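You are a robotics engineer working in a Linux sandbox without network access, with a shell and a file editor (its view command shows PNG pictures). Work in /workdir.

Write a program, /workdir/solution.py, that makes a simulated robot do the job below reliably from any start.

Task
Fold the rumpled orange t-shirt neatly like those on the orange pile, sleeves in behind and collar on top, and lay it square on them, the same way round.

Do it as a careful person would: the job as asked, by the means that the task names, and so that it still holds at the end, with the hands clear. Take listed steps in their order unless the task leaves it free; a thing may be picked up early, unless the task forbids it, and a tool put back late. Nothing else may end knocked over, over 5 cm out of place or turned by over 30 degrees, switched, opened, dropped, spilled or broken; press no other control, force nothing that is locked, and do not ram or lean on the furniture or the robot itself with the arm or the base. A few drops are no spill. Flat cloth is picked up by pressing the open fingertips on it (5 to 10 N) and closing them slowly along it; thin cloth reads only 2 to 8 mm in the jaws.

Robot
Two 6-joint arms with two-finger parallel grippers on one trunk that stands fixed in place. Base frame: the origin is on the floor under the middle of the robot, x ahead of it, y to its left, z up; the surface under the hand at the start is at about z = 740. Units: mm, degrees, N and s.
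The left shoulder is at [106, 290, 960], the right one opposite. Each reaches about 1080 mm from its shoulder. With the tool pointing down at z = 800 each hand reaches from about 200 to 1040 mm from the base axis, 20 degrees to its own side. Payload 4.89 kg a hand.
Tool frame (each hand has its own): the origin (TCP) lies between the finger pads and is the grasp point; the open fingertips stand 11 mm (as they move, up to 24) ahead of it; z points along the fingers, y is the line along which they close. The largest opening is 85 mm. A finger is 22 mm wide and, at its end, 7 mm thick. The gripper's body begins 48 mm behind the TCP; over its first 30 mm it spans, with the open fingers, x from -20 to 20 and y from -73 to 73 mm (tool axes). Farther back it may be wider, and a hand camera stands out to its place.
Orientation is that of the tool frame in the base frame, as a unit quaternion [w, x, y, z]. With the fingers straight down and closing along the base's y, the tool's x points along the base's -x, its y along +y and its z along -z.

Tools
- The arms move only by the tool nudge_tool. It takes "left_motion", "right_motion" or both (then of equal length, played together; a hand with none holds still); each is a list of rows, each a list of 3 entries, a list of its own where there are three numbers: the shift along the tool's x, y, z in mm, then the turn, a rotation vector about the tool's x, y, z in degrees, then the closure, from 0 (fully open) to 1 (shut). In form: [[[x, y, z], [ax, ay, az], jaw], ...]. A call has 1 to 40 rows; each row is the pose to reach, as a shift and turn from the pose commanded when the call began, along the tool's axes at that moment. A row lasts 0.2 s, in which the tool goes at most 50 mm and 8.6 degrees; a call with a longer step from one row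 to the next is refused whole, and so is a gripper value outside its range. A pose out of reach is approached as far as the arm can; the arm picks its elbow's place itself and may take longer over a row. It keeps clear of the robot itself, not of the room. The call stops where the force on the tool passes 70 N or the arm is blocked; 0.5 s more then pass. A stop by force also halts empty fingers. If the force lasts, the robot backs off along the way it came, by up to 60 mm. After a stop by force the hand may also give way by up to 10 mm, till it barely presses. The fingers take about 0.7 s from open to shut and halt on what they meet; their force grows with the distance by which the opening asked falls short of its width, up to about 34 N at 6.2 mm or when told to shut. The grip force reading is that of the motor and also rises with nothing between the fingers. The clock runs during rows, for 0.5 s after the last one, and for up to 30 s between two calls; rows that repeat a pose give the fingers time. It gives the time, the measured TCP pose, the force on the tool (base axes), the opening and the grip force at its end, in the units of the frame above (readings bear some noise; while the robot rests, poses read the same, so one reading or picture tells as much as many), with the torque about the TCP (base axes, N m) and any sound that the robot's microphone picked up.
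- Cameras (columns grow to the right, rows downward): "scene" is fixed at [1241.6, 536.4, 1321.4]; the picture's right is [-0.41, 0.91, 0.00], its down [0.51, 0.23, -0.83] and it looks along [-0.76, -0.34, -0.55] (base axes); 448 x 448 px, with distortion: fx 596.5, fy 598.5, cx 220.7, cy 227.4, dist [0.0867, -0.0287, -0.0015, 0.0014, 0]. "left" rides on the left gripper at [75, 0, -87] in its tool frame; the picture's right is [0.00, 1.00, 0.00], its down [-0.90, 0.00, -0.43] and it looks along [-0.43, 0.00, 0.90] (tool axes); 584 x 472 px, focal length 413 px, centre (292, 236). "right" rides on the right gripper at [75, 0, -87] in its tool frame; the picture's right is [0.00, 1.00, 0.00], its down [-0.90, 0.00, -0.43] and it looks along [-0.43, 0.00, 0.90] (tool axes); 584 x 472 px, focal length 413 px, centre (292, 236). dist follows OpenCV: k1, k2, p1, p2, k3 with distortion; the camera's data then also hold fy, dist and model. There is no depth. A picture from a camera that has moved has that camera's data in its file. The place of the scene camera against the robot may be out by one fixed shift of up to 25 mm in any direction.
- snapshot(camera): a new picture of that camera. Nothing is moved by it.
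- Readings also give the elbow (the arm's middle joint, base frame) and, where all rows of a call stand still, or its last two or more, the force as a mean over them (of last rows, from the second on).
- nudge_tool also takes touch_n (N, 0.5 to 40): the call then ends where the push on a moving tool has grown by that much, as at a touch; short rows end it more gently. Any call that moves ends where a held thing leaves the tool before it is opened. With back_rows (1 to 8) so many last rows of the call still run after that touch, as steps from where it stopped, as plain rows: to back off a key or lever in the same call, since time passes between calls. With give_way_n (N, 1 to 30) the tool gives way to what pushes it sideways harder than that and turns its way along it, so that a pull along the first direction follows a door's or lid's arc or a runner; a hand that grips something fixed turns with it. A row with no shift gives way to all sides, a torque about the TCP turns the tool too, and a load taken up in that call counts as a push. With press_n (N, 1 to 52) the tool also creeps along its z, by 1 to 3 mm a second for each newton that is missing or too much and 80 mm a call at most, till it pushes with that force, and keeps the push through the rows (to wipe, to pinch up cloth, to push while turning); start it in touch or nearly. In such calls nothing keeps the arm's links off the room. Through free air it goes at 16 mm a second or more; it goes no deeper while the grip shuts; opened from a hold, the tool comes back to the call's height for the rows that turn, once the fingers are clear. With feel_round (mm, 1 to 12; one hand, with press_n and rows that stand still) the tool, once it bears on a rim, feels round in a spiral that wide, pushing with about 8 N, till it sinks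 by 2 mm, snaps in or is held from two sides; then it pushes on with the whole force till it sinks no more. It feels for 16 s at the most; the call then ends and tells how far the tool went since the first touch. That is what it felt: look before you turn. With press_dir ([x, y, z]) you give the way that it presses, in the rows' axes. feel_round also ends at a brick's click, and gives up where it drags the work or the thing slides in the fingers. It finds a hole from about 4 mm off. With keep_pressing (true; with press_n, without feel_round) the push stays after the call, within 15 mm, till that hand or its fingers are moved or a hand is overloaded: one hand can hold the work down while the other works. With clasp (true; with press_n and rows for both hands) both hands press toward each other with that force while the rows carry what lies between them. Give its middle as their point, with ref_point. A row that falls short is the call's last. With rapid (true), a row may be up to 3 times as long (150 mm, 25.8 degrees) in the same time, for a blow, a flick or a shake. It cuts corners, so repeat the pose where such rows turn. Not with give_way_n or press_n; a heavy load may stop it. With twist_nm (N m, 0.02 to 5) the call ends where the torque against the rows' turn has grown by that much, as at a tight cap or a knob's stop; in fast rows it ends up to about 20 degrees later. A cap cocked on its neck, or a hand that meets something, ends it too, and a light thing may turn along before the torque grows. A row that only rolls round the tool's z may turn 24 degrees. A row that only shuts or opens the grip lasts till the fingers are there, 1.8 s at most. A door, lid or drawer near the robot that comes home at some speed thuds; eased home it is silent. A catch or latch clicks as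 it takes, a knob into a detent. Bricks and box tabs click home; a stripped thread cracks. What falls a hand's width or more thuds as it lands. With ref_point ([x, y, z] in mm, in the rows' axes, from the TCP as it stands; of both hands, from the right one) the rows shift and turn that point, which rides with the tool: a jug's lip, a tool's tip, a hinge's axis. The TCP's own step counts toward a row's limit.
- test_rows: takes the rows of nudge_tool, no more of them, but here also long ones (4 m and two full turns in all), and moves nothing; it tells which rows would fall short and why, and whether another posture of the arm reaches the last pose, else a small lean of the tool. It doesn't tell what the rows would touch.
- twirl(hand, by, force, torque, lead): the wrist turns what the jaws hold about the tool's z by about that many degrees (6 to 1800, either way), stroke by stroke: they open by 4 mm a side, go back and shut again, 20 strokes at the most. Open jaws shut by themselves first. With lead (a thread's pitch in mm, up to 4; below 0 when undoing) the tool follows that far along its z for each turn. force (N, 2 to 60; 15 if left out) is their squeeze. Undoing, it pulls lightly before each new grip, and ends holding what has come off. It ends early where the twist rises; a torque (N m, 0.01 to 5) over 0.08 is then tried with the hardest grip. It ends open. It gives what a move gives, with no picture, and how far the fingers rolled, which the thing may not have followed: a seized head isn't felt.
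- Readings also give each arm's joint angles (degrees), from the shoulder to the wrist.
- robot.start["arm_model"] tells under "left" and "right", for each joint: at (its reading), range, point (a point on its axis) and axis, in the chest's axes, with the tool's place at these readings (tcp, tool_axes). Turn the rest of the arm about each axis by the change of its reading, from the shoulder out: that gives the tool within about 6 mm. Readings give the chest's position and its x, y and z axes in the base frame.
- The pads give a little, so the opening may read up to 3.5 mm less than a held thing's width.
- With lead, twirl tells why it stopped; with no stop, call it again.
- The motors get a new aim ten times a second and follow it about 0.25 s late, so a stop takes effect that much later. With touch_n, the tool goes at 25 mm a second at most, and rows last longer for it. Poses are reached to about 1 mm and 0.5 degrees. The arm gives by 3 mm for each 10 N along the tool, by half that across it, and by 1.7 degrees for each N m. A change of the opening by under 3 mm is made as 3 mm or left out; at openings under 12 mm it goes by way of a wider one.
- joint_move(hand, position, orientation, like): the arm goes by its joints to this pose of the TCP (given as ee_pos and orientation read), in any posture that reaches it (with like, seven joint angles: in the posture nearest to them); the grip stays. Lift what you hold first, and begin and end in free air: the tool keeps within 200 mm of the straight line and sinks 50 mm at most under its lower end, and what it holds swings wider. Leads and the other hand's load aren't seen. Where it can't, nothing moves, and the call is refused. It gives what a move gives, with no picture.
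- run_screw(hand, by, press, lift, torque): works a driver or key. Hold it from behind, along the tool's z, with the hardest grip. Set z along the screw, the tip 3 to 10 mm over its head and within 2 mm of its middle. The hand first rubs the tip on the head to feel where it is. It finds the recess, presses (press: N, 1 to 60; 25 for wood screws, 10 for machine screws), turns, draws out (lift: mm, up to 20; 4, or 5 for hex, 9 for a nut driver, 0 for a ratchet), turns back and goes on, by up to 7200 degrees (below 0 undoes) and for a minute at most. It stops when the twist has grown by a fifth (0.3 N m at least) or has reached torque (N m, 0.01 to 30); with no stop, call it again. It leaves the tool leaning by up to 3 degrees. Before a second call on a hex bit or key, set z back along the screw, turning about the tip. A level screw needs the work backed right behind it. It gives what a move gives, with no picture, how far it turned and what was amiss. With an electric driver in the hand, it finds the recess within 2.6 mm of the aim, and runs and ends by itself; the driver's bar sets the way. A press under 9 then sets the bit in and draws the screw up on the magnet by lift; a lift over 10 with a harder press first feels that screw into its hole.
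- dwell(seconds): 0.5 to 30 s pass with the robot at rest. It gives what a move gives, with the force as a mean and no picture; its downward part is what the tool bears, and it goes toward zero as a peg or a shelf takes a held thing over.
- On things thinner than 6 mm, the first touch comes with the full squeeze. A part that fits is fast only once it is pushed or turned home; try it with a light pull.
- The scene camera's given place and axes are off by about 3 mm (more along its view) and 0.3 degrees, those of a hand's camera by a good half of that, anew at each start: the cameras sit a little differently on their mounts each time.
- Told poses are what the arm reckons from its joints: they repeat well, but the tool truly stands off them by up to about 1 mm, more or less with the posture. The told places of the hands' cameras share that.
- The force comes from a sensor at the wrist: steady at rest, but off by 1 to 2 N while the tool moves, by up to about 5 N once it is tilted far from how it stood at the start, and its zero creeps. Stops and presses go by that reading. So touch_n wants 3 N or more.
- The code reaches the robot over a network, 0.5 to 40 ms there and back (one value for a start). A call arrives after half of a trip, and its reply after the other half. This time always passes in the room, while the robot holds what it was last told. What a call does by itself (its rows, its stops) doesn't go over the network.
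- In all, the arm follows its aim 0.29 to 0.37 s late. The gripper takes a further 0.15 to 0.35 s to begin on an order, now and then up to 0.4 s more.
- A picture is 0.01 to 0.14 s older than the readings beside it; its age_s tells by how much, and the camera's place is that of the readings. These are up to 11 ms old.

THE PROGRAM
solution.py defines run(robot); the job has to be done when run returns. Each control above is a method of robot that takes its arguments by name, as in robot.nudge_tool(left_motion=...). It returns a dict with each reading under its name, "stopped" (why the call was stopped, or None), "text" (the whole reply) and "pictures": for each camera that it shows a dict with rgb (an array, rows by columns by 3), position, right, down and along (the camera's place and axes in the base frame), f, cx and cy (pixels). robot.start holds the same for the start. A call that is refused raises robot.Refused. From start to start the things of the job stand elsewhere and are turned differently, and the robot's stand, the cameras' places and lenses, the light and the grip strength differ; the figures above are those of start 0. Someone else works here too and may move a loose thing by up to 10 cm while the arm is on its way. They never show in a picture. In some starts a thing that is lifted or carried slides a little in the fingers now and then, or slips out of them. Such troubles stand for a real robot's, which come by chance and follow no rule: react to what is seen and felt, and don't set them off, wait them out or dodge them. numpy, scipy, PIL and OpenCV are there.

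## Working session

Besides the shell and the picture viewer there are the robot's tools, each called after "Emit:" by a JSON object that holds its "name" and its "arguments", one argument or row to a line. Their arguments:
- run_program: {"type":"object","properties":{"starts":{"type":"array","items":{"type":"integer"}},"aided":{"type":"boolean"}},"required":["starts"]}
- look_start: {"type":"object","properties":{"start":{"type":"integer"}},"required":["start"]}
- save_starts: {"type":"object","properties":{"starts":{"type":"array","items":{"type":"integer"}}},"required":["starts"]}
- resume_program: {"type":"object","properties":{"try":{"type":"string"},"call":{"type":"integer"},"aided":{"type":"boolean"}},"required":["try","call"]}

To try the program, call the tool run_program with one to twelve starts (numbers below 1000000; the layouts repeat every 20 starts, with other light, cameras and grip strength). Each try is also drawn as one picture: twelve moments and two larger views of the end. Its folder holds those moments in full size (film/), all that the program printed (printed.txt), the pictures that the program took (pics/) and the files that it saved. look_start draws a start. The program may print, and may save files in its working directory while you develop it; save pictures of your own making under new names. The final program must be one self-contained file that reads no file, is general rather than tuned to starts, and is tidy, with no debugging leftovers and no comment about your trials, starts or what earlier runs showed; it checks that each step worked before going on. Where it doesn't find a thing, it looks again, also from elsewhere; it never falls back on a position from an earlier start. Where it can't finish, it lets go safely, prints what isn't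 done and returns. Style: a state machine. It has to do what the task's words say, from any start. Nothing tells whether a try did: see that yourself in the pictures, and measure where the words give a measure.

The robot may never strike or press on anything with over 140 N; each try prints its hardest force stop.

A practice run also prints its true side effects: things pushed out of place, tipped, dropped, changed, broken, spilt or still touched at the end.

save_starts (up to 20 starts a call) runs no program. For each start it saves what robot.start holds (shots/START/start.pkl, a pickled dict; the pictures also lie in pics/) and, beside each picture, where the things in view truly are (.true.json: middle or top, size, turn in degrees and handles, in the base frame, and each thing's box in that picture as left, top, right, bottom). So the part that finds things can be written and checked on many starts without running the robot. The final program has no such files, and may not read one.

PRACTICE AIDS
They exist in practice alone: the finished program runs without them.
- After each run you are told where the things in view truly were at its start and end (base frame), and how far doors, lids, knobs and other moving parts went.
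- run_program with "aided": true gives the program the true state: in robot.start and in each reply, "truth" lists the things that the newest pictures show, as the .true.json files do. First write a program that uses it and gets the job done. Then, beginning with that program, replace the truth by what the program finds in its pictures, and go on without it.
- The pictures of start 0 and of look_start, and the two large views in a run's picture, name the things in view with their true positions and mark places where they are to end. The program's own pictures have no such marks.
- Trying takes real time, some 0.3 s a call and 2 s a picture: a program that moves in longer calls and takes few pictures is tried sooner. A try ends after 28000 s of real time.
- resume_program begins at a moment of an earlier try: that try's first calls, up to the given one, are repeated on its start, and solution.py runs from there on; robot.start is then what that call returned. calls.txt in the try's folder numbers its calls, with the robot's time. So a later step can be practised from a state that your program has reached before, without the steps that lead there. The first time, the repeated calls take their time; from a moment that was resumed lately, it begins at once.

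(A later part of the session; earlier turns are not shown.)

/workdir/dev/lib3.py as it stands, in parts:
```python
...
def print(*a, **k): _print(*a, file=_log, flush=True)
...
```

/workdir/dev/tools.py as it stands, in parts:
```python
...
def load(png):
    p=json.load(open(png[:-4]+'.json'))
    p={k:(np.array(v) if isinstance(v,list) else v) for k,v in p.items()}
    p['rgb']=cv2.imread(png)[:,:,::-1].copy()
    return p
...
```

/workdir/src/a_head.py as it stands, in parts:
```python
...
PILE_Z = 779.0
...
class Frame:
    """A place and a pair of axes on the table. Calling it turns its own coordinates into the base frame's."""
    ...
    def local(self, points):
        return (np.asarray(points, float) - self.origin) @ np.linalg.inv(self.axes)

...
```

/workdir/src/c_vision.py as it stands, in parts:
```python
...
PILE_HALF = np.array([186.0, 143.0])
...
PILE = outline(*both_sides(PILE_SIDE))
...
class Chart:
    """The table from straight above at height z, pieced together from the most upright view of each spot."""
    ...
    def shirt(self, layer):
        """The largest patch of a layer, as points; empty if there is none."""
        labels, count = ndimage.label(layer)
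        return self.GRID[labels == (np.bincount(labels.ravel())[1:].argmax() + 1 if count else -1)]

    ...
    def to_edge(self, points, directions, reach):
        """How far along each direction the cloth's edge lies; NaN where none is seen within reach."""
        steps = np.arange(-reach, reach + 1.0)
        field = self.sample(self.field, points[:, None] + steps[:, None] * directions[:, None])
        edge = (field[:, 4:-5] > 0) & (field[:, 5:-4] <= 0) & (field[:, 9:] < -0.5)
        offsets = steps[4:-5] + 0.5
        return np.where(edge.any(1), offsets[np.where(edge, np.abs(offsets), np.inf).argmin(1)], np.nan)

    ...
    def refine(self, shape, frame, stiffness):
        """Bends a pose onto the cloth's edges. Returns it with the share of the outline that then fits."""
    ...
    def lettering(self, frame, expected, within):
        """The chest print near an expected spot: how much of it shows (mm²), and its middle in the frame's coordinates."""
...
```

View /workdir/pics/f.png

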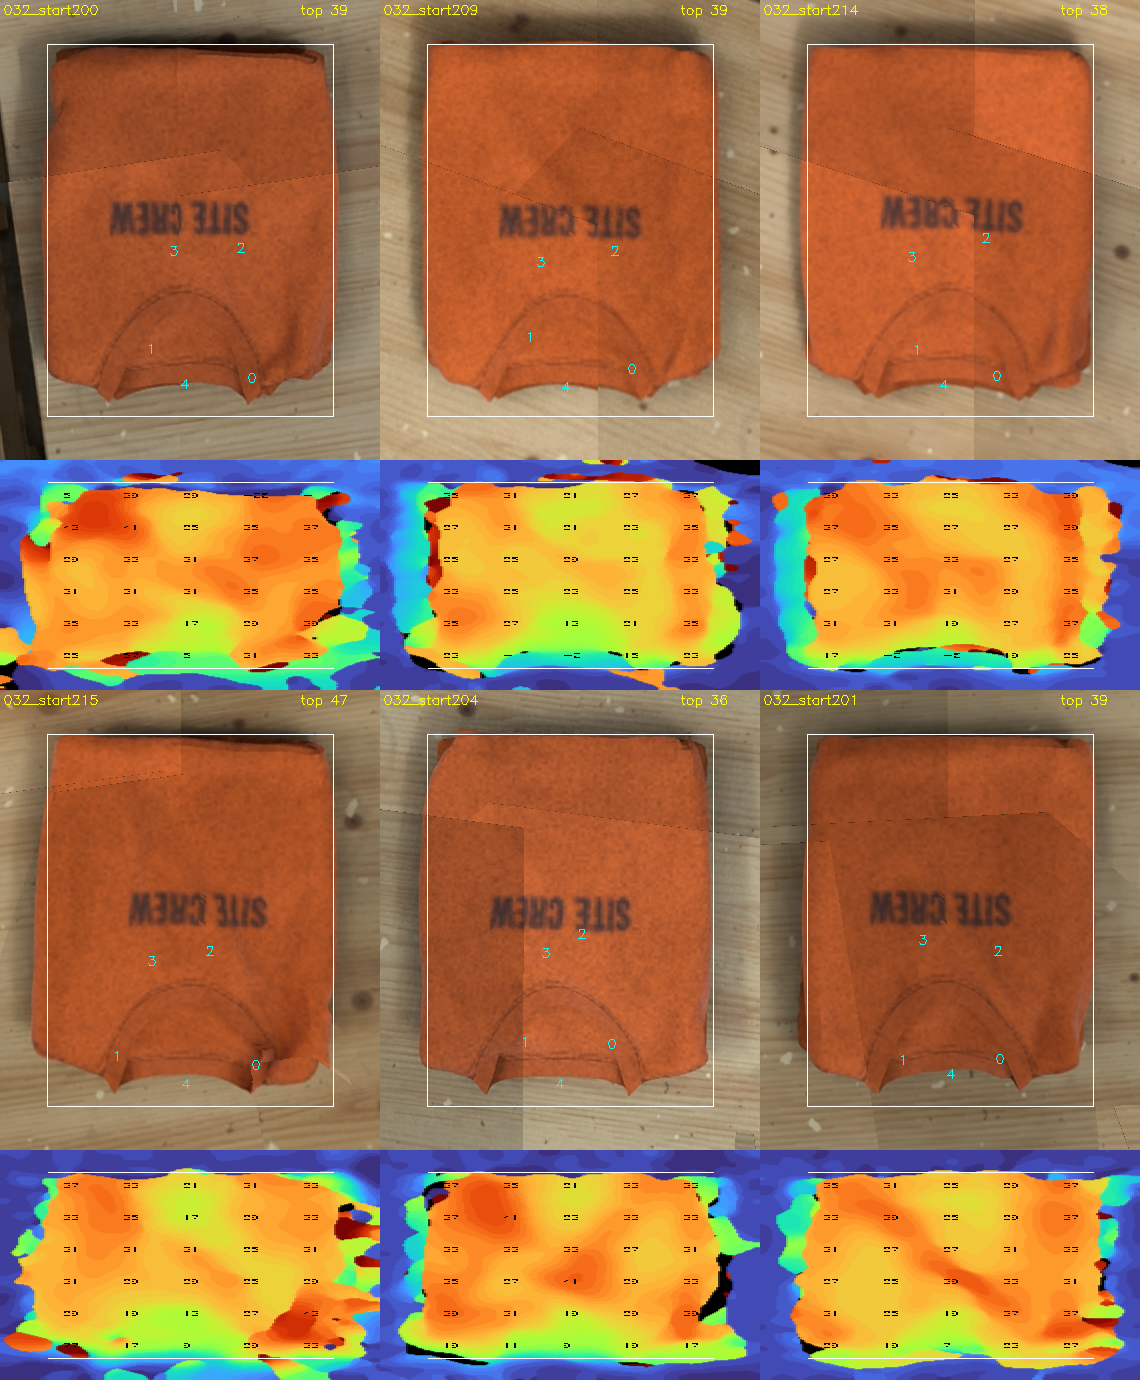

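```bash
cd /workdir/dev; cat > insp.py <<'E'
import pickle,glob,sys
exec(''.join(open('/workdir/src/'+f).read() for f in ('a_head.py','b_arms.py','c_vision.py','d_job.py')))
for r in sorted(glob.glob('/workdir/runs/'+sys.argv[1])):
    fs=sorted(glob.glob(r+'/look*_inspect.pkl'),key=lambda f:int(f.split('look')[-1].split('_')[0]))
    if not fs: continue
    pics,tr,pile=pickle.load(open(fs[-1],'rb')); P=Frame(*pile)
    ch=Chart(pics,PILE_Z+10); c=P.local(ch.shirt(ch.footprint)); over=(np.abs(c)-PILE_HALF).max()
    pts,nrm=PILE; off=ch.to_edge(P(pts),nrm@P.axes,50)
    F,q=ch.refine(PILE,P,1e5)
    ink,mark=Chart(pics,PILE_Z+28).lettering(P,np.zeros(2),60)
    t=[t for t in tr if 'neck' in t]
    print(r[14:],'over',round(over),'s',c[:,0].min().round(),c[:,0].max().round(),'t',c[:,1].min().round(),c[:,1].max().round(),'off',np.nanmax(off),np.nanmin(off),np.isnan(off).sum(),'q',round(q,2),P.local(F.origin).round(),round(F.heading-P.heading,1),'ink',ink,mark.round(),t and t[0]['top_z']-779)
E
python3 insp.py '0[13][0-9]_start*'
```

```text
019_start60 over 82 s -268.0 189.0 t -157.0 168.0 off 43.5 -2.5 26 q 0.43 [6. 9.] 3.4 ink 1960.0 [ 4. -7.] 51.0
019_start61 over 89 s -275.0 189.0 t -154.0 154.0 off 41.5 -8.5 17 q 0.63 [13. -3.] -1.6 ink 2372.0 [-6.  2.] 58.0
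019_start62 over 82 s -268.0 178.0 t -142.0 154.0 off 44.5 -4.5 16 q 0.73 [ 3. -1.] -1.1 ink 2480.0 [-8. -1.] 51.0
019_start77 over 91 s -277.0 171.0 t -132.0 165.0 off 44.5 -2.5 21 q 0.71 [1. 0.] -0.6 ink 2512.0 [-14.  -8.] 61.0
030_start63 over 2 s -184.0 180.0 t -143.0 145.0 off 23.5 -3.5 0 q 0.81 [-1.  1.] -0.2 ink 2116.0 [-15. -11.] 51.0
030_start64 over 5 s -189.0 179.0 t -148.0 145.0 off 12.5 -5.5 0 q 0.75 [ 3. -2.] -1.9 ink 2396.0 [-7.  9.] 58.0
030_start65 over 6 s -186.0 169.0 t -149.0 144.0 off 9.5 -2.5 0 q 0.9 [-1.  0.] -0.4 ink 2044.0 [-10.   3.] 42.0
030_start67 over 7 s -193.0 162.0 t -148.0 139.0 off 11.5 -2.5 0 q 0.88 [-1. -1.] -0.5 ink 2288.0 [-24. -13.] 55.0
030_start70 over 10 s -196.0 167.0 t -142.0 145.0 off 13.5 -3.5 0 q 0.82 [-0. -0.] -0.6 ink 2052.0 [-18.  -7.] 41.0
031_start80 over 31 s -217.0 170.0 t -157.0 147.0 off 38.5 -2.5 0 q 0.6 [ 0. -4.] 0.7 ink 2144.0 [-6.  4.] 60.0
031_start83 over 6 s -184.0 166.0 t -143.0 149.0 off 11.5 -2.5 0 q 0.87 [ 0. -1.] -0.4 ink 2264.0 [-20.  -1.] 39.0
031_start89 over 27 s -185.0 177.0 t -170.0 154.0 off 30.5 -2.5 0 q 0.66 [-1.  8.] 0.9 ink 1740.0 [8. 3.] 55.0
031_start95 over 22 s -196.0 166.0 t -165.0 149.0 off 24.5 -13.5 0 q 0.62 [-2. -1.] 0.2 ink 2320.0 [-2.  7.] 43.0
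031_start99 over 8 s -194.0 168.0 t -143.0 151.0 off 13.5 -2.5 0 q 0.74 [-2. -1.] -1.2 ink 1824.0 [ -4. -14.] 43.0
032_start200 over 6 s -188.0 172.0 t -149.0 148.0 off 11.5 -1.5 0 q 0.82 [-0. -2.] -0.3 ink 2228.0 [-12. -12.] 39.0
032_start201 over 5 s -185.0 173.0 t -148.0 146.0 off 11.5 -7.5 0 q 0.79 [-2. -4.] -0.5 ink 2148.0 [-13. -11.] 39.0
032_start204 over 8 s -189.0 176.0 t -151.0 141.0 off 13.5 -4.5 0 q 0.82 [-0. -3.] -1.7 ink 2372.0 [ -8. -12.] 36.0
032_start209 over 7 s -190.0 167.0 t -149.0 150.0 off 14.5 -0.5 0 q 0.65 [-1. -1.] -1.2 ink 1636.0 [-9. -1.] 39.0
032_start214 over 7 s -187.0 168.0 t -150.0 143.0 off 13.5 -1.5 0 q 0.81 [-0. -0.] -1.2 ink 1736.0 [-17.   1.] 38.0
032_start215 over 13 s -187.0 174.0 t -156.0 147.0 off 19.5 -6.5 0 q 0.67 [ 1. -3.] -0.8 ink 1712.0 [-13.   6.] 47.0
```

```bash
cd /workdir; wc -l src/*; cat src/a_head.py src/b_arms.py
```

```text
   90 src/a_head.py
  362 src/b_arms.py
  236 src/c_vision.py
  471 src/d_job.py
 1159 total
"""Folds a rumpled t-shirt like those on the pile and lays it square on them.

The shirt is worked in five holds. After each the robot looks, and what it sees picks the next state:

  heap     one hand lifts a corner; the other takes the tail, and they spread the shirt along that diagonal
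  spread   it is lifted by one side seam and laid out flat, face up
  flat     it is lifted across its middle and laid down with the hem behind the shoulders
  halved   it is lifted along one side and let down on the pile so that both sleeves go in behind
  stacked  the result is checked, and the pile is slid home if it had to be moved into reach

Units are mm, degrees, N and s, in the robot's base frame.
"""
import cv2
import numpy as np
from scipy import ndimage
from scipy.spatial.transform import Rotation

HANDS = ("left", "right")
SIDE = {"left": 1.0, "right": -1.0}
UP = np.array([0.0, 0.0, 1.0])
TABLE_Z = 740.0
PILE_Z = 779.0


class Trouble(Exception):
    """A step did not work; the hands are cleared and the robot looks again."""


class Parted(Trouble):
    """A move was stopped because something left the fingers."""


class Impossible(Exception):
    """The job cannot be finished."""


# ---------------------------------------------------------------------------------------------- geometry

def unit(v):
    v = np.asarray(v, float)
    return v / np.linalg.norm(v, axis=-1, keepdims=True)


def dot(a, b):
    return (a * b).sum(-1)


def bearing(v):
    return float(np.degrees(np.arctan2(v[1], v[0])))


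def toward(degrees):
    return np.stack([np.cos(np.radians(degrees)), np.sin(np.radians(degrees))], -1)


def wrap(degrees, period=360):
    return (degrees + period / 2) % period - period / 2


class Frame:
    """A place and a pair of axes on the table. Calling it turns its own coordinates into the base frame's."""

    def __init__(self, origin, axes):
        self.origin = np.asarray(origin, float)
        self.axes = np.asarray(axes, float)

    @classmethod
    def at(cls, origin, heading, mirror=1):
        return cls(origin, [toward(heading), mirror * toward(heading + 90)])

    def __call__(self, points):
        return np.asarray(points, float) @ self.axes + self.origin

    def local(self, points):
        return (np.asarray(points, float) - self.origin) @ np.linalg.inv(self.axes)

    def shifted(self, by):
        return Frame(self.origin + by, self.axes)

    def mirrored(self):
        return Frame(self.origin, self.axes * [[1], [-1]])

    @property
    def heading(self):
        return bearing(self.axes[0])

    @property
    def mirror(self):
        return np.sign(np.linalg.det(self.axes))


# ---------------------------------------------------------------------------------------------- the arms' shape
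# A hand's state is (x, y, z, yaw, tilt, lean, opening): the place of the fingertips, the turn about the vertical,
# the least tilt of the fingers away from the arm's foot, their lean to the side, and the gap between them.
# The right arm is reckoned as a mirrored left one.

STATE = {"x": 0, "y": 1, "z": 2, "yaw": 3, "tilt": 4, "lean": 5, "opening": 6}
FINGERS_DOWN = Rotation.from_euler("y", 180, degrees=True)
FOOT = np.array([60.0, 420.0, 960.0])
UPPER_ARM, FOREARM, WRIST_SIDE, WRIST_DROP = 425.0, 392.0, 134.0, 100.0
TIP = 24.0
HAND = 242.0 + TIP
STRETCHED = 805.0
WIDE_OPEN = 85.0
LINK_RADII = np.array([88.0, 95, 38, 43, 43, 45, 25, 25])
LEANS = {"left": np.array([(tilt, lean) for tilt in range(0, 71, 10) for lean in (0, -10, -20, -30)]),
         "right": np.array([(0, lean) for lean in (0, 10, 20, 30)])}
LEAN_PAIRS = np.indices([len(LEANS[hand]) for hand in HANDS]).reshape(2, -1)
LEAN_OPTIONS = np.hstack([LEANS[hand][picks] for hand, picks in zip(HANDS, LEAN_PAIRS)]).astype(float)


def fingers_short(opening):
    """How much less far open fingertips stand out than shut ones."""
    return 57 - np.sqrt(57 ** 2 - max(opening / 2 - 6, 0) ** 2)


def posture(hand, tips):
    """For fingertip places: the bearing of the arm, the tilt needed to get there, and the reach to spare."""
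    x, y, height = np.moveaxis(np.asarray(tips, float) * [1, SIDE[hand], 1] - FOOT, -1, 0)
    across = np.maximum(np.hypot(x, y), 150)
    heading = SIDE[hand] * (np.arctan2(y, x) + np.arcsin(WRIST_SIDE / across))
    out = np.sqrt(across ** 2 - WRIST_SIDE ** 2)
    span, wrist = np.hypot(out, height), np.hypot(WRIST_DROP, HAND)
    bend = np.arccos(np.clip((span ** 2 + wrist ** 2 - STRETCHED ** 2) / (2 * span * wrist), -1, 1))
    tilt = np.maximum(0, np.arctan2(height, out) - bend + np.arctan2(HAND, WRIST_DROP))
    return np.degrees(heading), np.degrees(tilt), STRETCHED + wrist - span


def wrist_of(tips, pointing):
    """The two corners of the left wrist, the normal of the arm's plane, and how far the arm is stretched."""
    lower = tips - HAND * pointing
    x, y, _ = np.moveaxis(lower - FOOT, -1, 0)
    angle = np.arctan2(y, x) + np.arcsin(np.minimum(1, WRIST_SIDE / np.hypot(x, y)))
    normal = np.stack([-np.sin(angle), np.cos(angle), 0 * angle], -1)
    upper = lower - WRIST_DROP * unit(np.cross(pointing, normal))
    return lower, upper, normal, np.linalg.norm(upper + WRIST_SIDE * normal - FOOT, axis=-1)


def tool_poses(hand, states):
    """Tool positions and rotations for hand states, tilted outward as far as the reach demands."""
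    mirror = np.array([1, SIDE[hand], 1])
    heading, least, _ = posture(hand, states[:, :3])
    forward = np.column_stack([toward(heading), 0 * heading])
    hinge = np.cross(forward, UP)
    leaning = states[:, 5:6] * forward
    tilts = np.maximum(least, states[:, 4])[:, None] + np.arange(0, 40, 4.0)
    turns = tilts[..., None] * hinge[:, None] + leaning[:, None]
    pointing = Rotation.from_rotvec(turns.reshape(-1, 3), degrees=True).apply(-UP).reshape(turns.shape)
    spans = np.minimum.accumulate(wrist_of((states[:, :3] * mirror)[:, None], pointing * mirror)[3], axis=1)
    tilt = np.array([np.interp(-max(STRETCHED + 0.5, s[-1] + 0.01), -s, t) for s, t in zip(spans, tilts)])
    rotations = (Rotation.from_rotvec(tilt[:, None] * hinge + leaning, degrees=True)
                 * Rotation.from_rotvec(states[:, 3:4] * UP, degrees=True) * FINGERS_DOWN)
    return states[:, :3] - TIP * rotations.apply(UP), rotations


def links(hand, states):
    """The axes of the arm's links, hand and camera for hand states, and how far the arm is stretched."""
    mirror = np.array([1, SIDE[hand], 1])
    tool, rotations = tool_poses(hand, states)
    tool, x, z = tool * mirror, rotations.apply([1, 0, 0]) * mirror, rotations.apply(UP) * mirror
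    lower, upper, normal, span = wrist_of(tool + TIP * z, z)
    forward = np.cross(normal, UP)
    rise = np.arctan2(upper[:, 2] - FOOT[2], dot(upper - FOOT, forward))
    rise += np.arccos(np.clip((span ** 2 + UPPER_ARM ** 2 - FOREARM ** 2) / (2 * UPPER_ARM * span), -1, 1))
    elbow = FOOT + UPPER_ARM * (np.cos(rise)[:, None] * forward + np.sin(rise)[:, None] * UP)
    camera = tool + 75 * x - 87 * z
    axes = [(FOOT - 138 * normal, elbow - 138 * normal), (elbow - 147 * normal, elbow - 27 * normal),
            (elbow - 7 * normal, upper + 127 * normal), (upper + 137 * normal, upper),
            (upper + (upper - lower) / 5, lower), (lower - 20 * z, lower + 170 * z),
            (tool - 50 * z, tool + 10 * z), (camera, camera - 25 * z)]
    return np.array(axes).transpose(2, 0, 1, 3) * mirror, span


def clearance(left, right):
    """The least gap between the two arms' links."""
    points = left[:, :, :1] + np.linspace(0, 1, 7)[:, None] * (left[:, :, 1:] - left[:, :, :1])
    start = right[:, None, None, :, 0]
    along = right[:, None, None, :, 1] - start
    offset = points[:, :, :, None] - start
    share = np.clip(dot(offset, along) / dot(along, along), 0, 1)
    distance = np.linalg.norm(offset - share[..., None] * along, axis=-1).min(2)
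    return (distance - LINK_RADII[:, None] - LINK_RADII).min((1, 2))


def try_leans(states):
    """For one state of each hand and every pair of leans: the gap between the arms and any overstretch."""
    axes, spans = [], []
    for hand, picks in zip(HANDS, LEAN_PAIRS):
        leaning = np.tile(states[hand], (len(LEANS[hand]), 1))
        leaning[:, 4:6] = LEANS[hand]
        link_axes, span = links(hand, leaning)
        axes.append(link_axes[picks])
        spans.append(span[picks])
    return clearance(*axes), np.maximum(0, np.maximum(*spans) - STRETCHED - 2)


def keep_apart(paths):
    """Fills in how the wrists lean along a path of both hands, so that the arms clear each other."""
    steps = np.maximum(*[np.linalg.norm(np.diff(path[:, :3], axis=0), axis=1) for path in paths.values()])
    travel = np.r_[0, np.cumsum(steps + 1e-3)]
    stops = np.unique(np.r_[np.searchsorted(travel, np.arange(0, travel[-1], 40)), len(travel) - 1])
    for path in paths.values():
        path[:, 4:6] = path[0, 4:6] * np.maximum(0, 1 - travel / min(travel[-1], 200))[:, None]
    if clearance(*[links(hand, paths[hand][stops])[0] for hand in HANDS]).min() > 16:
        return
    first = np.r_[paths["left"][0, 4:6], paths["right"][0, 4:6]]
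    change = 3 * ((LEAN_OPTIONS[:, None] - LEAN_OPTIONS) ** 2).sum(-1)
    cost = 3 * ((LEAN_OPTIONS - first) ** 2).sum(1)
    came_from = []
    for stop in stops[1:]:
        gap, overstretch = try_leans({hand: paths[hand][stop] for hand in HANDS})
        upright = 0.3 if paths["left"][stop, 2] > TABLE_Z + 120 else 5
        came_from.append((cost[:, None] + change).argmin(0))
        cost = (cost[:, None] + change).min(0) + upright * (LEAN_OPTIONS ** 2).sum(1)
        cost += 100 * np.maximum(0, 20 - gap) ** 2 + 1e4 * overstretch
    picks = [cost.argmin()]
    for choices in came_from[:0:-1]:
        picks.insert(0, choices[picks[0]])
    leans = np.vstack([first, LEAN_OPTIONS[picks]])
    for column in range(4):
        paths[HANDS[column // 2]][:, 4 + column % 2] = np.interp(travel, travel[stops], leans[:, column])


def to(xy=None, z=None, **more):
    """A waypoint: the parts of a hand's state that are to change."""
    if xy is not None:
        more.update(x=xy[0], y=xy[1])
    if z is not None:
        more.update(z=z)
    return more


# ---------------------------------------------------------------------------------------------- moving

class Arms:
    """Moves the hands along waypoints, and pinches, holds and lets go of cloth."""

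    ROW_TIME = 0.2
    PINCH_FORCE = 7
    EMPTY = 0.8
    DRAW_UP = 70

    def __init__(self, robot):
        self.robot = robot
        self.readings = dict(robot.start)
        self.holding = set()
        self.state = {hand: np.r_[np.zeros(6), min(self.width(hand), WIDE_OPEN)] for hand in HANDS}
        self.aim = {}
        for hand in HANDS:
            self.take_bearings(hand)

    def width(self, hand):
        return self.readings[hand + "_width"]

    def force(self, hand):
        return np.array(self.readings[hand + "_ft_force"], float)

    def xy(self, hand):
        return self.state[hand][:2].copy()

    def take_bearings(self, hand):
        """Sets the hand's state to its measured pose."""
        position = np.array(self.readings[hand + "_ee_pos"], float)
        rotation = Rotation.from_quat(np.roll(self.readings[hand + "_orientation"], -1))
        state = np.r_[position + TIP * rotation.apply(UP), 0, self.state[hand][4:]]
        turn = (FINGERS_DOWN * tool_poses(hand, state[None])[1][0].inv() * rotation * FINGERS_DOWN).apply([1, 0, 0])
        heading = posture(hand, state[:3])[0]
        state[3] = heading + wrap(bearing(turn) - heading)
        self.state[hand], self.aim[hand] = state, (position, rotation)

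    def play(self, rows, **options):
        """Sends rows of hand states. Raises Trouble if they are stopped, fall short or lose the cloth."""
        for first in range(0, len(next(iter(rows.values()))), 40):
            call, ends = dict(options), {}
            for hand, states in rows.items():
                states = states[first:first + 40]
                positions, rotations = tool_poses(hand, states)
                position, rotation = self.aim[hand]
                shifts = rotation.inv().apply(positions - position)
                turns = (rotation.inv() * rotations).as_rotvec(degrees=True)
                jaws = np.clip(1 - states[:, 6] / WIDE_OPEN, 0, 1)
                call[hand + "_motion"] = [list(row) for row in zip(shifts.tolist(), turns.tolist(), jaws.tolist())]
                ends[hand] = states[-1].copy(), (positions[-1], rotations[-1])
                if self.strides(np.vstack([position, positions]), Rotation.concatenate([rotation, rotations])).max() > 49:
                    call["rapid"] = True
            try:
                reply = self.robot.nudge_tool(**call)
            except self.robot.Refused as refusal:
                raise Trouble(f"a move was refused: {refusal}")
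            self.readings.update(reply)
            miss = 0
            for hand in rows:
                self.state[hand], self.aim[hand] = ends[hand]
                off = np.linalg.norm(reply[hand + "_ee_pos"] - self.aim[hand][0])
                if reply["stopped"] or "press_n" in options or off > 12 or any("out of reach" in key for key in reply):
                    self.take_bearings(hand)
                miss = max(miss, off)
            if any(self.width(hand) < self.EMPTY for hand in self.holding):
                raise Trouble("the shirt slipped from a hand")
            if reply["stopped"] or miss > 45:
                reason = reply["stopped"] or "a move fell short"
                raise Parted(reason) if "left the tool" in reason else Trouble(reason)

    @staticmethod
    def strides(positions, rotations):
        """Length of each step between poses, a turn counting as the shift that takes as long."""
        turns = np.degrees((rotations[:-1].inv() * rotations[1:]).magnitude())
        return np.maximum(np.linalg.norm(np.diff(positions, axis=0), axis=1), 5.9 * turns)

    def go(self, ways, speed=650, push=1800, settle=0, **options):
        """Takes each hand through its waypoints, all in step, speeding up and slowing down evenly."""
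        paths = {}
        for hand, waypoints in ways.items():
            knots = [self.state[hand]]
            for waypoint in waypoints:
                knots.append(knots[-1].copy())
                knots[-1][[STATE[name] for name in waypoint]] = list(waypoint.values())
                heading = posture(hand, knots[-1][:3])[0]
                knots[-1][3] = np.clip(knots[-1][3], heading - 160, heading + 160)
            at = np.linspace(0, len(waypoints), 121)
            paths[hand] = np.column_stack([np.interp(at, range(len(knots)), part) for part in np.transpose(knots)])
        if len(paths) == 2:
            keep_apart(paths)
        travel = np.r_[0, np.cumsum(np.max([self.strides(*tool_poses(*item)) for item in paths.items()], 0) + 1e-4)]
        length = travel[-1]
        speed = min(speed, np.sqrt(length * push))
        ramp = speed / push
        duration = length / speed + ramp
        t = np.linspace(0, duration, int(np.ceil(duration / self.ROW_TIME)) + 1)[1:]
        done = np.select([t < ramp, t > duration - ramp], [push * t ** 2 / 2, length - push * (duration - t) ** 2 / 2],
                         speed * (t - ramp / 2))
        done = np.r_[done, [length] * settle]
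        self.play({hand: np.column_stack([np.interp(done, travel, part) for part in path.T])
                   for hand, path in paths.items()}, **options)

    def travel(self, goals):
        """Takes empty hands to their goals, rising clear of the table first."""
        ways = {hand: [to(z=max(self.state[hand][2], TABLE_Z + 170)), goal] for hand, goal in goals.items()}
        try:
            self.go(ways, settle=1)
        except Parted:  # what the open fingers rested on counts as held
            self.go(ways, settle=1)

    def aside(self, hand, work):
        """A goal that keeps a hand out of the way of the other one's work."""
        y = max(450, SIDE[hand] * work[1] + 450)
        return to((420, SIDE[hand] * y), TABLE_Z + 360, yaw=0, opening=WIDE_OPEN)

    def photograph(self, spots):
        """Pictures from above the spots (by hand), or from as near to there as the hands can point down."""
        goals = {}
        for hand, (x, y) in spots.items():
            x, z = max(x, 380), TABLE_Z + 520
            while posture(hand, [x, y, z])[1] > 0:
                if z > TABLE_Z + 390:
                    z -= 20
                else:
                    x, y = x - 10, y + 25 * np.sign(SIDE[hand] * FOOT[1] - y)
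            goals[hand] = to((x, y), z, yaw=0, opening=WIDE_OPEN)
        if len(goals) == 1 and not self.holding:
            idle, = set(HANDS) - set(goals)
            goals[idle] = self.aside(idle, (x, y))
        self.travel(goals)
        return [self.robot.snapshot(camera=hand)["pictures"][hand] for hand in spots]

    @staticmethod
    def pinch_yaw(hand, spot, ridge, turn, opening):
        """The yaw that raises a ridge nearest to the one wanted with level fingertips, and leaves room to turn."""
        heading, tilt, _ = posture(hand, [*spot, TABLE_Z])
        room = np.degrees(np.arcsin(min(1, 2 / (opening * np.sin(np.radians(tilt)) + 1e-6))))
        off = np.clip(wrap(ridge - heading, 180), -room, room)
        return heading - turn / 2 + wrap(off + turn / 2, 180)

    def pinch(self, spots, ridge, opening, turn=0, z=TABLE_Z, full=None):
        """Pinches up a ridge of cloth at each hand's (spot, inward direction).

        Tries again, wider and farther in, on a miss or where the jaws read less than `full`, that of all the layers.
        """
        for attempt in range(3):
            gap = opening + 6 * attempt
            todo = {hand: spot + 8 * attempt * inward for hand, (spot, inward) in spots.items() if hand not in self.holding}
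            goals = {hand: to(spot, z + 60, yaw=self.pinch_yaw(hand, spot, ridge, turn, gap), opening=gap)
                     for hand, spot in todo.items()}
            if attempt:
                self.go({hand: [to(opening=gap), to(z=z + 40), goal] for hand, goal in goals.items()})
            else:
                work = next(iter(todo.values()))
                self.travel({**{hand: self.aside(hand, work) for hand in HANDS if hand not in self.holding}, **goals})
            self.go({hand: [to(z=z + 3 - fingers_short(gap))] for hand in todo}, speed=200, push=1200)
            gaps = gap * np.r_[1, np.linspace(1, 0, 9), 0, 0, 0]
            rows = {hand: np.tile(self.state[hand], (len(gaps), 1)) for hand in todo}
            for states in rows.values():
                states[:, 6] = gaps
                states[1::2, :2] += 1.5 * toward(states[0, 3])  # a slight rub keeps the fingers from sticking
            self.play(rows, press_n=self.PINCH_FORCE)
            if any(self.width(hand) > 5 for hand in todo):  # cloth may be trapped under the tips, not between them
                self.go({hand: [to(z=z + 20)] for hand in todo}, settle=2)
            wanted = full if full and not attempt else {}
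            self.holding |= {hand for hand in todo if self.width(hand) >= wanted.get(hand, self.EMPTY)}
            if self.holding >= set(spots):
                return
        raise Trouble("the fingers caught no cloth")

    def release(self, away=(0, 0), hands=HANDS):
        """Opens the hands that hold cloth and draws them up out of it."""
        rows = {hand: np.tile(self.state[hand], (5, 1)) for hand in self.holding & set(hands)}
        self.holding -= set(rows)
        for states in rows.values():
            states[:, 6] = 40
            states[1:, 2] += self.DRAW_UP * np.array([0.1, 0.35, 0.7, 1])
            states[1:, :2] += np.outer([0.35, 0.7, 0.9, 1], away)
        if rows:
            self.play(rows)


class Bar:
    """Both hands carrying one line of the shirt. Its poses are (middle, bearing from right to left hand, z)."""

    def __init__(self, arms, stretch=0):
        self.arms = arms
        line = arms.xy("left") - arms.xy("right")
        self.length = np.linalg.norm(line) + stretch
        self.yaw = {hand: arms.state[hand][3] for hand in HANDS}
        self.start = (arms.xy("left") + arms.xy("right")) / 2, bearing(line), min(arms.state[h][2] for h in HANDS)

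    def move(self, poses, speed, push=1200, settle=0):
        ways = {hand: [] for hand in HANDS}
        for middle, angle, z in poses:
            turn = wrap(angle - self.start[1])
            for hand in HANDS:
                ways[hand].append(to(middle + SIDE[hand] * self.length / 2 * toward(angle), z, yaw=self.yaw[hand] + turn))
        self.arms.go(ways, speed, push, settle)

    def lift(self, pose, upright=0.25, **pace):
        """Rises to a pose, straight up for the first share of the way."""
        (middle, angle, z), (end_middle, end_angle, end_z) = self.start, pose
        shares = np.linspace(0, 1, 7)[1:]
        self.move([(middle + across * (end_middle - middle), angle + across * wrap(end_angle - angle), z + up * (end_z - z))
                   for across, up in zip(np.maximum(0, (shares - upright) / (1 - upright)), np.minimum(1, 1.3 * shares))],
                  **pace)

    def pull_taut(self, pose, longest):
        """Draws the hands apart in short steps till the cloth between them pulls."""
        def tension():
            return (self.arms.force("right") - self.arms.force("left"))[:2] @ toward(pose[1]) / 2

        slack = tension()
        while self.length < longest and tension() - slack < 1.2:
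            self.length += 24
            self.move([pose], speed=450)
        self.length -= 10
```

```bash
cd /workdir; cat src/c_vision.py
```

```text
# ---------------------------------------------------------------------------------------------- vision

def outline(*lines, step=10):
    """Points along polylines that have the cloth on their right, with the outward normal at each."""
    points, normals = [], []
    for line in lines:
        for a, b in zip(np.array(line[:-1], float), np.array(line[1:], float)):
            n = max(1, round(np.linalg.norm(b - a) / step))
            points += [a + (b - a) * (i + 0.5) / n for i in range(n)]
            normals += [toward(bearing(b - a) + 90)] * n
    return np.array(points), np.array(normals)


def both_sides(line):
    return line, [(u, -v) for u, v in reversed(line)]


# The shirt's own coordinates: u runs from the hem to the collar, v to the left of the middle line, face up.
HALF_WIDTH = 237
FOLD_U = 330
PRINT_U = 505
SHOULDER = [(622, 190), (660, 96), (680, 74), (664, 36), (660, 0)]
SPREAD = outline([(10, HALF_WIDTH), (400, HALF_WIDTH), (392, 295), (525, 345), (612, 200), (650, 110)])
FLAT = outline(*both_sides([(0, 0), (0, HALF_WIDTH), (380, HALF_WIDTH)]), *both_sides(SHOULDER))
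HALVED = outline(*both_sides([(FOLD_U - 10, 0), (FOLD_U - 10, 200)]), *both_sides(SHOULDER), step=7)
# A folded shirt, about its middle.
PILE_HALF = np.array([186.0, 143.0])
PILE_SIDE = [(-183, 0), (-181, 122), (-170, 135), (133, 141), (145, 126), (152, 88), (169, 72), (156, 35), (155, 0)]
PILE = outline(*both_sides(PILE_SIDE))
CORNERS = np.array([(-1, -1), (-1, 1), (1, 1), (1, -1)])

FINGER = np.array([(0, 0.8), (0.17, 0.59), (0.27, 0.59), (0.29, 0.76), (0.21, 1), (0, 1)])


def project(picture, xy, z):
    d = np.concatenate([xy, np.full(xy.shape[:-1] + (1,), z)], -1).astype("f4") - np.float32(picture["position"])
    depth = np.maximum(d @ np.float32(picture["along"]), 1)
    return [np.float32(picture[centre] + picture["f"] * (d @ np.float32(picture[axis])) / depth)
            for centre, axis in (("cx", "right"), ("cy", "down"))]


def unhidden(picture, pile=None):
    """Mask of the pixels that show neither the fingers nor the pile."""
    rows, columns = picture["rgb"].shape[:2]
    mask = np.zeros((rows, columns), "u1")
    mask[2:-2, 2:-2] = 1
    for shape in (FINGER, [1, 0] + FINGER * [-1, 1]):
        cv2.fillPoly(mask, [np.int32(shape * [columns, rows])], 0)
    if pile is not None:
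        corners = pile(CORNERS * (PILE_HALF + [12, 14]) + [4, -3])
        box = np.vstack([np.column_stack(project(picture, corners, z)) for z in (TABLE_Z, PILE_Z)])
        cv2.fillConvexPoly(mask, cv2.convexHull(np.int32(box.clip(-20000, 20000))), 0)
    return mask


class Chart:
    """The table from straight above at height z, pieced together from the most upright view of each spot."""

    CELL = 2.0
    ORIGIN = np.array([240.0, -1400.0])
    GRID = ORIGIN + CELL * np.stack(np.indices((520, 1300)), -1)
    ORANGE = 0.42

    def __init__(self, pictures, z=TABLE_Z + 6, pile=None):
        shape = self.GRID.shape[:2]
        slant = np.full(shape, np.inf)
        bare = np.zeros(shape, bool)
        self.wood = np.zeros(shape, bool)
        self.redness = np.zeros(shape, "f4")
        for picture in pictures:
            u, v = project(picture, self.GRID, z)
            eye = np.asarray(picture["position"])
            lean = np.linalg.norm(self.GRID - eye[:2], axis=-1) / (eye[2] - z)
            shown = (cv2.remap(unhidden(picture, pile), u, v, cv2.INTER_NEAREST) > 0) & (lean < 1.3)
            smooth = cv2.GaussianBlur(picture["rgb"].astype("f4"), (0, 0), 0.8)
            red, green, blue = np.moveaxis(np.log(cv2.remap(smooth, u, v, cv2.INTER_LINEAR) + 4), -1, 0)
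            plain = shown & (red - green < self.ORANGE)
            woodiness = red - blue + 0.15 * green
            wood_level = np.percentile(woodiness[plain], 75) if plain.any() else 0
            bare |= plain & (green > np.log(55))
            better = shown & (lean < slant)
            slant[better] = lean[better]
            self.redness[better] = (red - green)[better]
            self.wood[better] = woodiness[better] > wood_level - 0.19
        self.seen = np.isfinite(slant)
        self.cloth = self.patches(self.redness > self.ORANGE)
        self.footprint = self.patches(self.cloth & ~bare)
        self.field = cv2.GaussianBlur(np.float32(np.where(self.cloth, 1, -1) * self.seen), (0, 0), 1)

    @classmethod
    def patches(cls, mask, least_area=2500):
        labels, _ = ndimage.label(ndimage.binary_fill_holes(ndimage.binary_opening(mask)))
        return (labels > 0) & (np.bincount(labels.ravel())[labels] * cls.CELL ** 2 > least_area)

    def sample(self, layer, points):
        cells = (np.asarray(points) - self.ORIGIN) / self.CELL
        return ndimage.map_coordinates(np.float32(layer), np.moveaxis(cells, -1, 0), order=1)

    def shirt(self, layer):
        """The largest patch of a layer, as points; empty if there is none."""
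        labels, count = ndimage.label(layer)
        return self.GRID[labels == (np.bincount(labels.ravel())[1:].argmax() + 1 if count else -1)]

    def table_edges(self, inside):
        """Near, left and right edges of the wooden top round a point on it, or as far as it was seen."""
        def run(strip, seen, start, step):
            wood = (strip & seen).sum(1) > 0.6 * np.maximum(seen.sum(1), 20)
            while 0 <= start + step < len(wood) and wood[start + step]:
                start += step
            return start

        top = self.wood | self.cloth
        row, column = np.int32((inside - self.ORIGIN) / self.CELL)
        band = slice(max(0, column - 150), column + 150)
        near = run(top[:, band], self.seen[:, band], row, -1)
        band = slice(near + 20, near + 220)
        left, right = (run(top[band].T, self.seen[band].T, column, step) for step in (1, -1))
        return self.ORIGIN[[0, 1, 1]] + self.CELL * np.array([near, left, right])

    def to_edge(self, points, directions, reach):
        """How far along each direction the cloth's edge lies; NaN where none is seen within reach."""
        steps = np.arange(-reach, reach + 1.0)
        field = self.sample(self.field, points[:, None] + steps[:, None] * directions[:, None])
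        edge = (field[:, 4:-5] > 0) & (field[:, 5:-4] <= 0) & (field[:, 9:] < -0.5)
        offsets = steps[4:-5] + 0.5
        return np.where(edge.any(1), offsets[np.where(edge, np.abs(offsets), np.inf).argmin(1)], np.nan)

    def search(self, shape, mirrors=(1,), keep=4):
        """The few poses at which an outline runs best between cloth and table."""
        cell = 8.0
        field = cv2.resize(self.field, None, fx=self.CELL / cell, fy=self.CELL / cell, interpolation=cv2.INTER_AREA)
        origin = self.ORIGIN + (cell - self.CELL) / 2
        points, normals = shape
        middle = (points.min(0) + points.max(0)) / 2
        size = int(np.linalg.norm(points - middle, axis=1).max() / cell) + 6
        found = []
        for mirror in mirrors:
            for heading in range(-180, 180, 5):
                turn = Frame.at((0, 0), heading, mirror)
                kernel = np.zeros((2 * size + 1, 2 * size + 1), "f4")
                for out in (-26, -12, 12, 26):
                    cells = np.rint(turn(points - middle + out * normals) / cell).astype(int) + size
                    np.add.at(kernel, tuple(cells.T), -np.sign(out))
                score = cv2.filter2D(field, -1, kernel, borderType=cv2.BORDER_CONSTANT)
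                best = np.array(np.unravel_index(score.argmax(), score.shape))
                found.append((score.max(), turn.shifted(origin + cell * best - turn(middle))))
        chosen = []
        for _, frame in sorted(found, key=lambda f: -f[0]):
            if all(frame.mirror != c.mirror or abs(wrap(frame.heading - c.heading)) > 25 for c in chosen):
                chosen.append(frame)
        return chosen[:keep]

    def refine(self, shape, frame, stiffness):
        """Bends a pose onto the cloth's edges. Returns it with the share of the outline that then fits."""
        points, normals = shape
        middle = points.mean(0)
        for reach in (50, 40, 30, 22, 16, 16, 16):
            out = unit(normals @ frame.axes)
            offset = self.to_edge(frame(points), out, reach + 5)
            weight = np.nan_to_num(1 / np.sqrt(1 + (4 * offset / reach) ** 2))
            (u, v), (nu, nv) = (points - middle).T, normals.T
            rows = np.column_stack([nu, nv, u * nv - v * nu, u * nu, v * nv, u * nv + v * nu]) * weight[:, None]
            metric = frame.axes @ frame.axes.T
            strain = np.array([metric[0, 0] - 1, metric[1, 1] - 1, metric[0, 1]]) / 2
            damping = np.diag([0.1, 0.1, 10, stiffness, stiffness, stiffness])
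            wanted = np.r_[np.nan_to_num(offset) * weight, 0, 0, 0, -stiffness * strain]
            du, dv, turn, su, sv, shear = np.linalg.lstsq(np.vstack([rows, damping]), wanted, rcond=None)[0]
            axes = np.array([[1 + su, shear + turn], [shear - turn, 1 + sv]]) @ frame.axes
            frame = Frame(frame(middle + [du, dv]) - middle @ axes, axes)
        offset = self.to_edge(frame(points), unit(normals @ frame.axes), 20)
        return frame, float(np.nan_to_num(1 / (1 + (offset / 9) ** 4)).mean())

    def fit(self, shape, stiffness, mirrors=(1,)):
        fits = [self.refine(shape, frame, stiffness) for frame in self.search(shape, mirrors)]
        return max(fits, key=lambda fit: fit[1])

    def lettering(self, frame, expected, within):
        """The chest print near an expected spot: how much of it shows (mm²), and its middle in the frame's coordinates."""
        half = np.array([30, 100])
        spots = expected + np.stack(np.mgrid[[slice(-r, r + 1, self.CELL) for r in half + within]], -1)
        inside = self.sample(ndimage.binary_erosion(self.cloth, iterations=4), frame(spots)) > 0.9
        redness = self.sample(self.redness, frame(spots))
        ink = inside & (redness < (np.median(redness[inside]) if inside.any() else 0) - 0.14)
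        density = cv2.blur(np.float32(ink), (81, 21), borderType=cv2.BORDER_CONSTANT)
        peak = spots[np.unravel_index(density.argmax(), density.shape)]
        letters = spots[ink & (np.abs(spots - peak) < half).all(-1)]
        if not len(letters):
            return 0, expected
        return len(letters) * self.CELL ** 2, np.array([letters[:, 0].mean(), np.percentile(letters[:, 1], [2, 98]).mean()])

    def tips(self, nearest):
        """Spots just inside what sticks out of the shirt's footprint beyond x = `nearest`, with their inward directions.

        Narrow tips on the robot's side come first: they are the likeliest to be a free corner within reach.
        """
        body = self.shirt(self.footprint & (self.GRID[..., 0] > nearest))
        if not len(body):
            return []
        found = []
        for tip in cv2.convexHull(np.float32(body))[:, 0]:
            inward = unit(body.mean(0) - tip)
            depth, distance = (body - tip) @ inward, np.linalg.norm(body - tip, axis=1)
            end = (distance < 32) & (depth < depth[distance < 32].min() + 20)
            if self.sample(self.seen, tip + 16 * toward(np.arange(0, 360, 30))).min() > 0.5:
                found.append(((distance < 50).sum() - 120 * inward[0], body[end].mean(0), inward))
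        chosen = []
        for _, spot, inward in sorted(found, key=lambda f: f[0]):
            if all(np.linalg.norm(spot - other) > 60 for other, _ in chosen):
                chosen.append((spot, inward))
        return chosen

    def far_end(self, start):
        """The spot just inside the shirt's end that lies farthest from `start`; None if that end isn't in view."""
        body = self.shirt(self.cloth)
        if not len(body):
            return None
        tip = body[np.linalg.norm(body - start, axis=1).argmax()]
        if self.sample(self.seen, [tip + 12 * unit(tip - start)])[0] < 0.5:
            return None
        return body[np.linalg.norm(body - tip, axis=1) < 32].mean(0)

    def corner(self, near, outward):
        """The spot just inside the corner of the cloth that points `outward` near a place; None if no cloth is there."""
        body = self.GRID[self.cloth]
        body = body[np.linalg.norm(body - near, axis=1) < 110]
        if not len(body):
            return None
        tip = body[(body @ outward).argmax()]
        return body[np.linalg.norm(body - tip, axis=1) < 32].mean(0)

    def inside(self, start, middle, margin):
        """The first spot from `start` toward `middle` that lies a margin inside the cloth; None if there is none near."""
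        way = start + np.arange(0, 90, 2.0)[:, None] * unit(middle - start)
        deep = self.sample(ndimage.distance_transform_edt(self.cloth, self.CELL), way) > margin
        return way[deep.argmax()] if deep.any() else None
```

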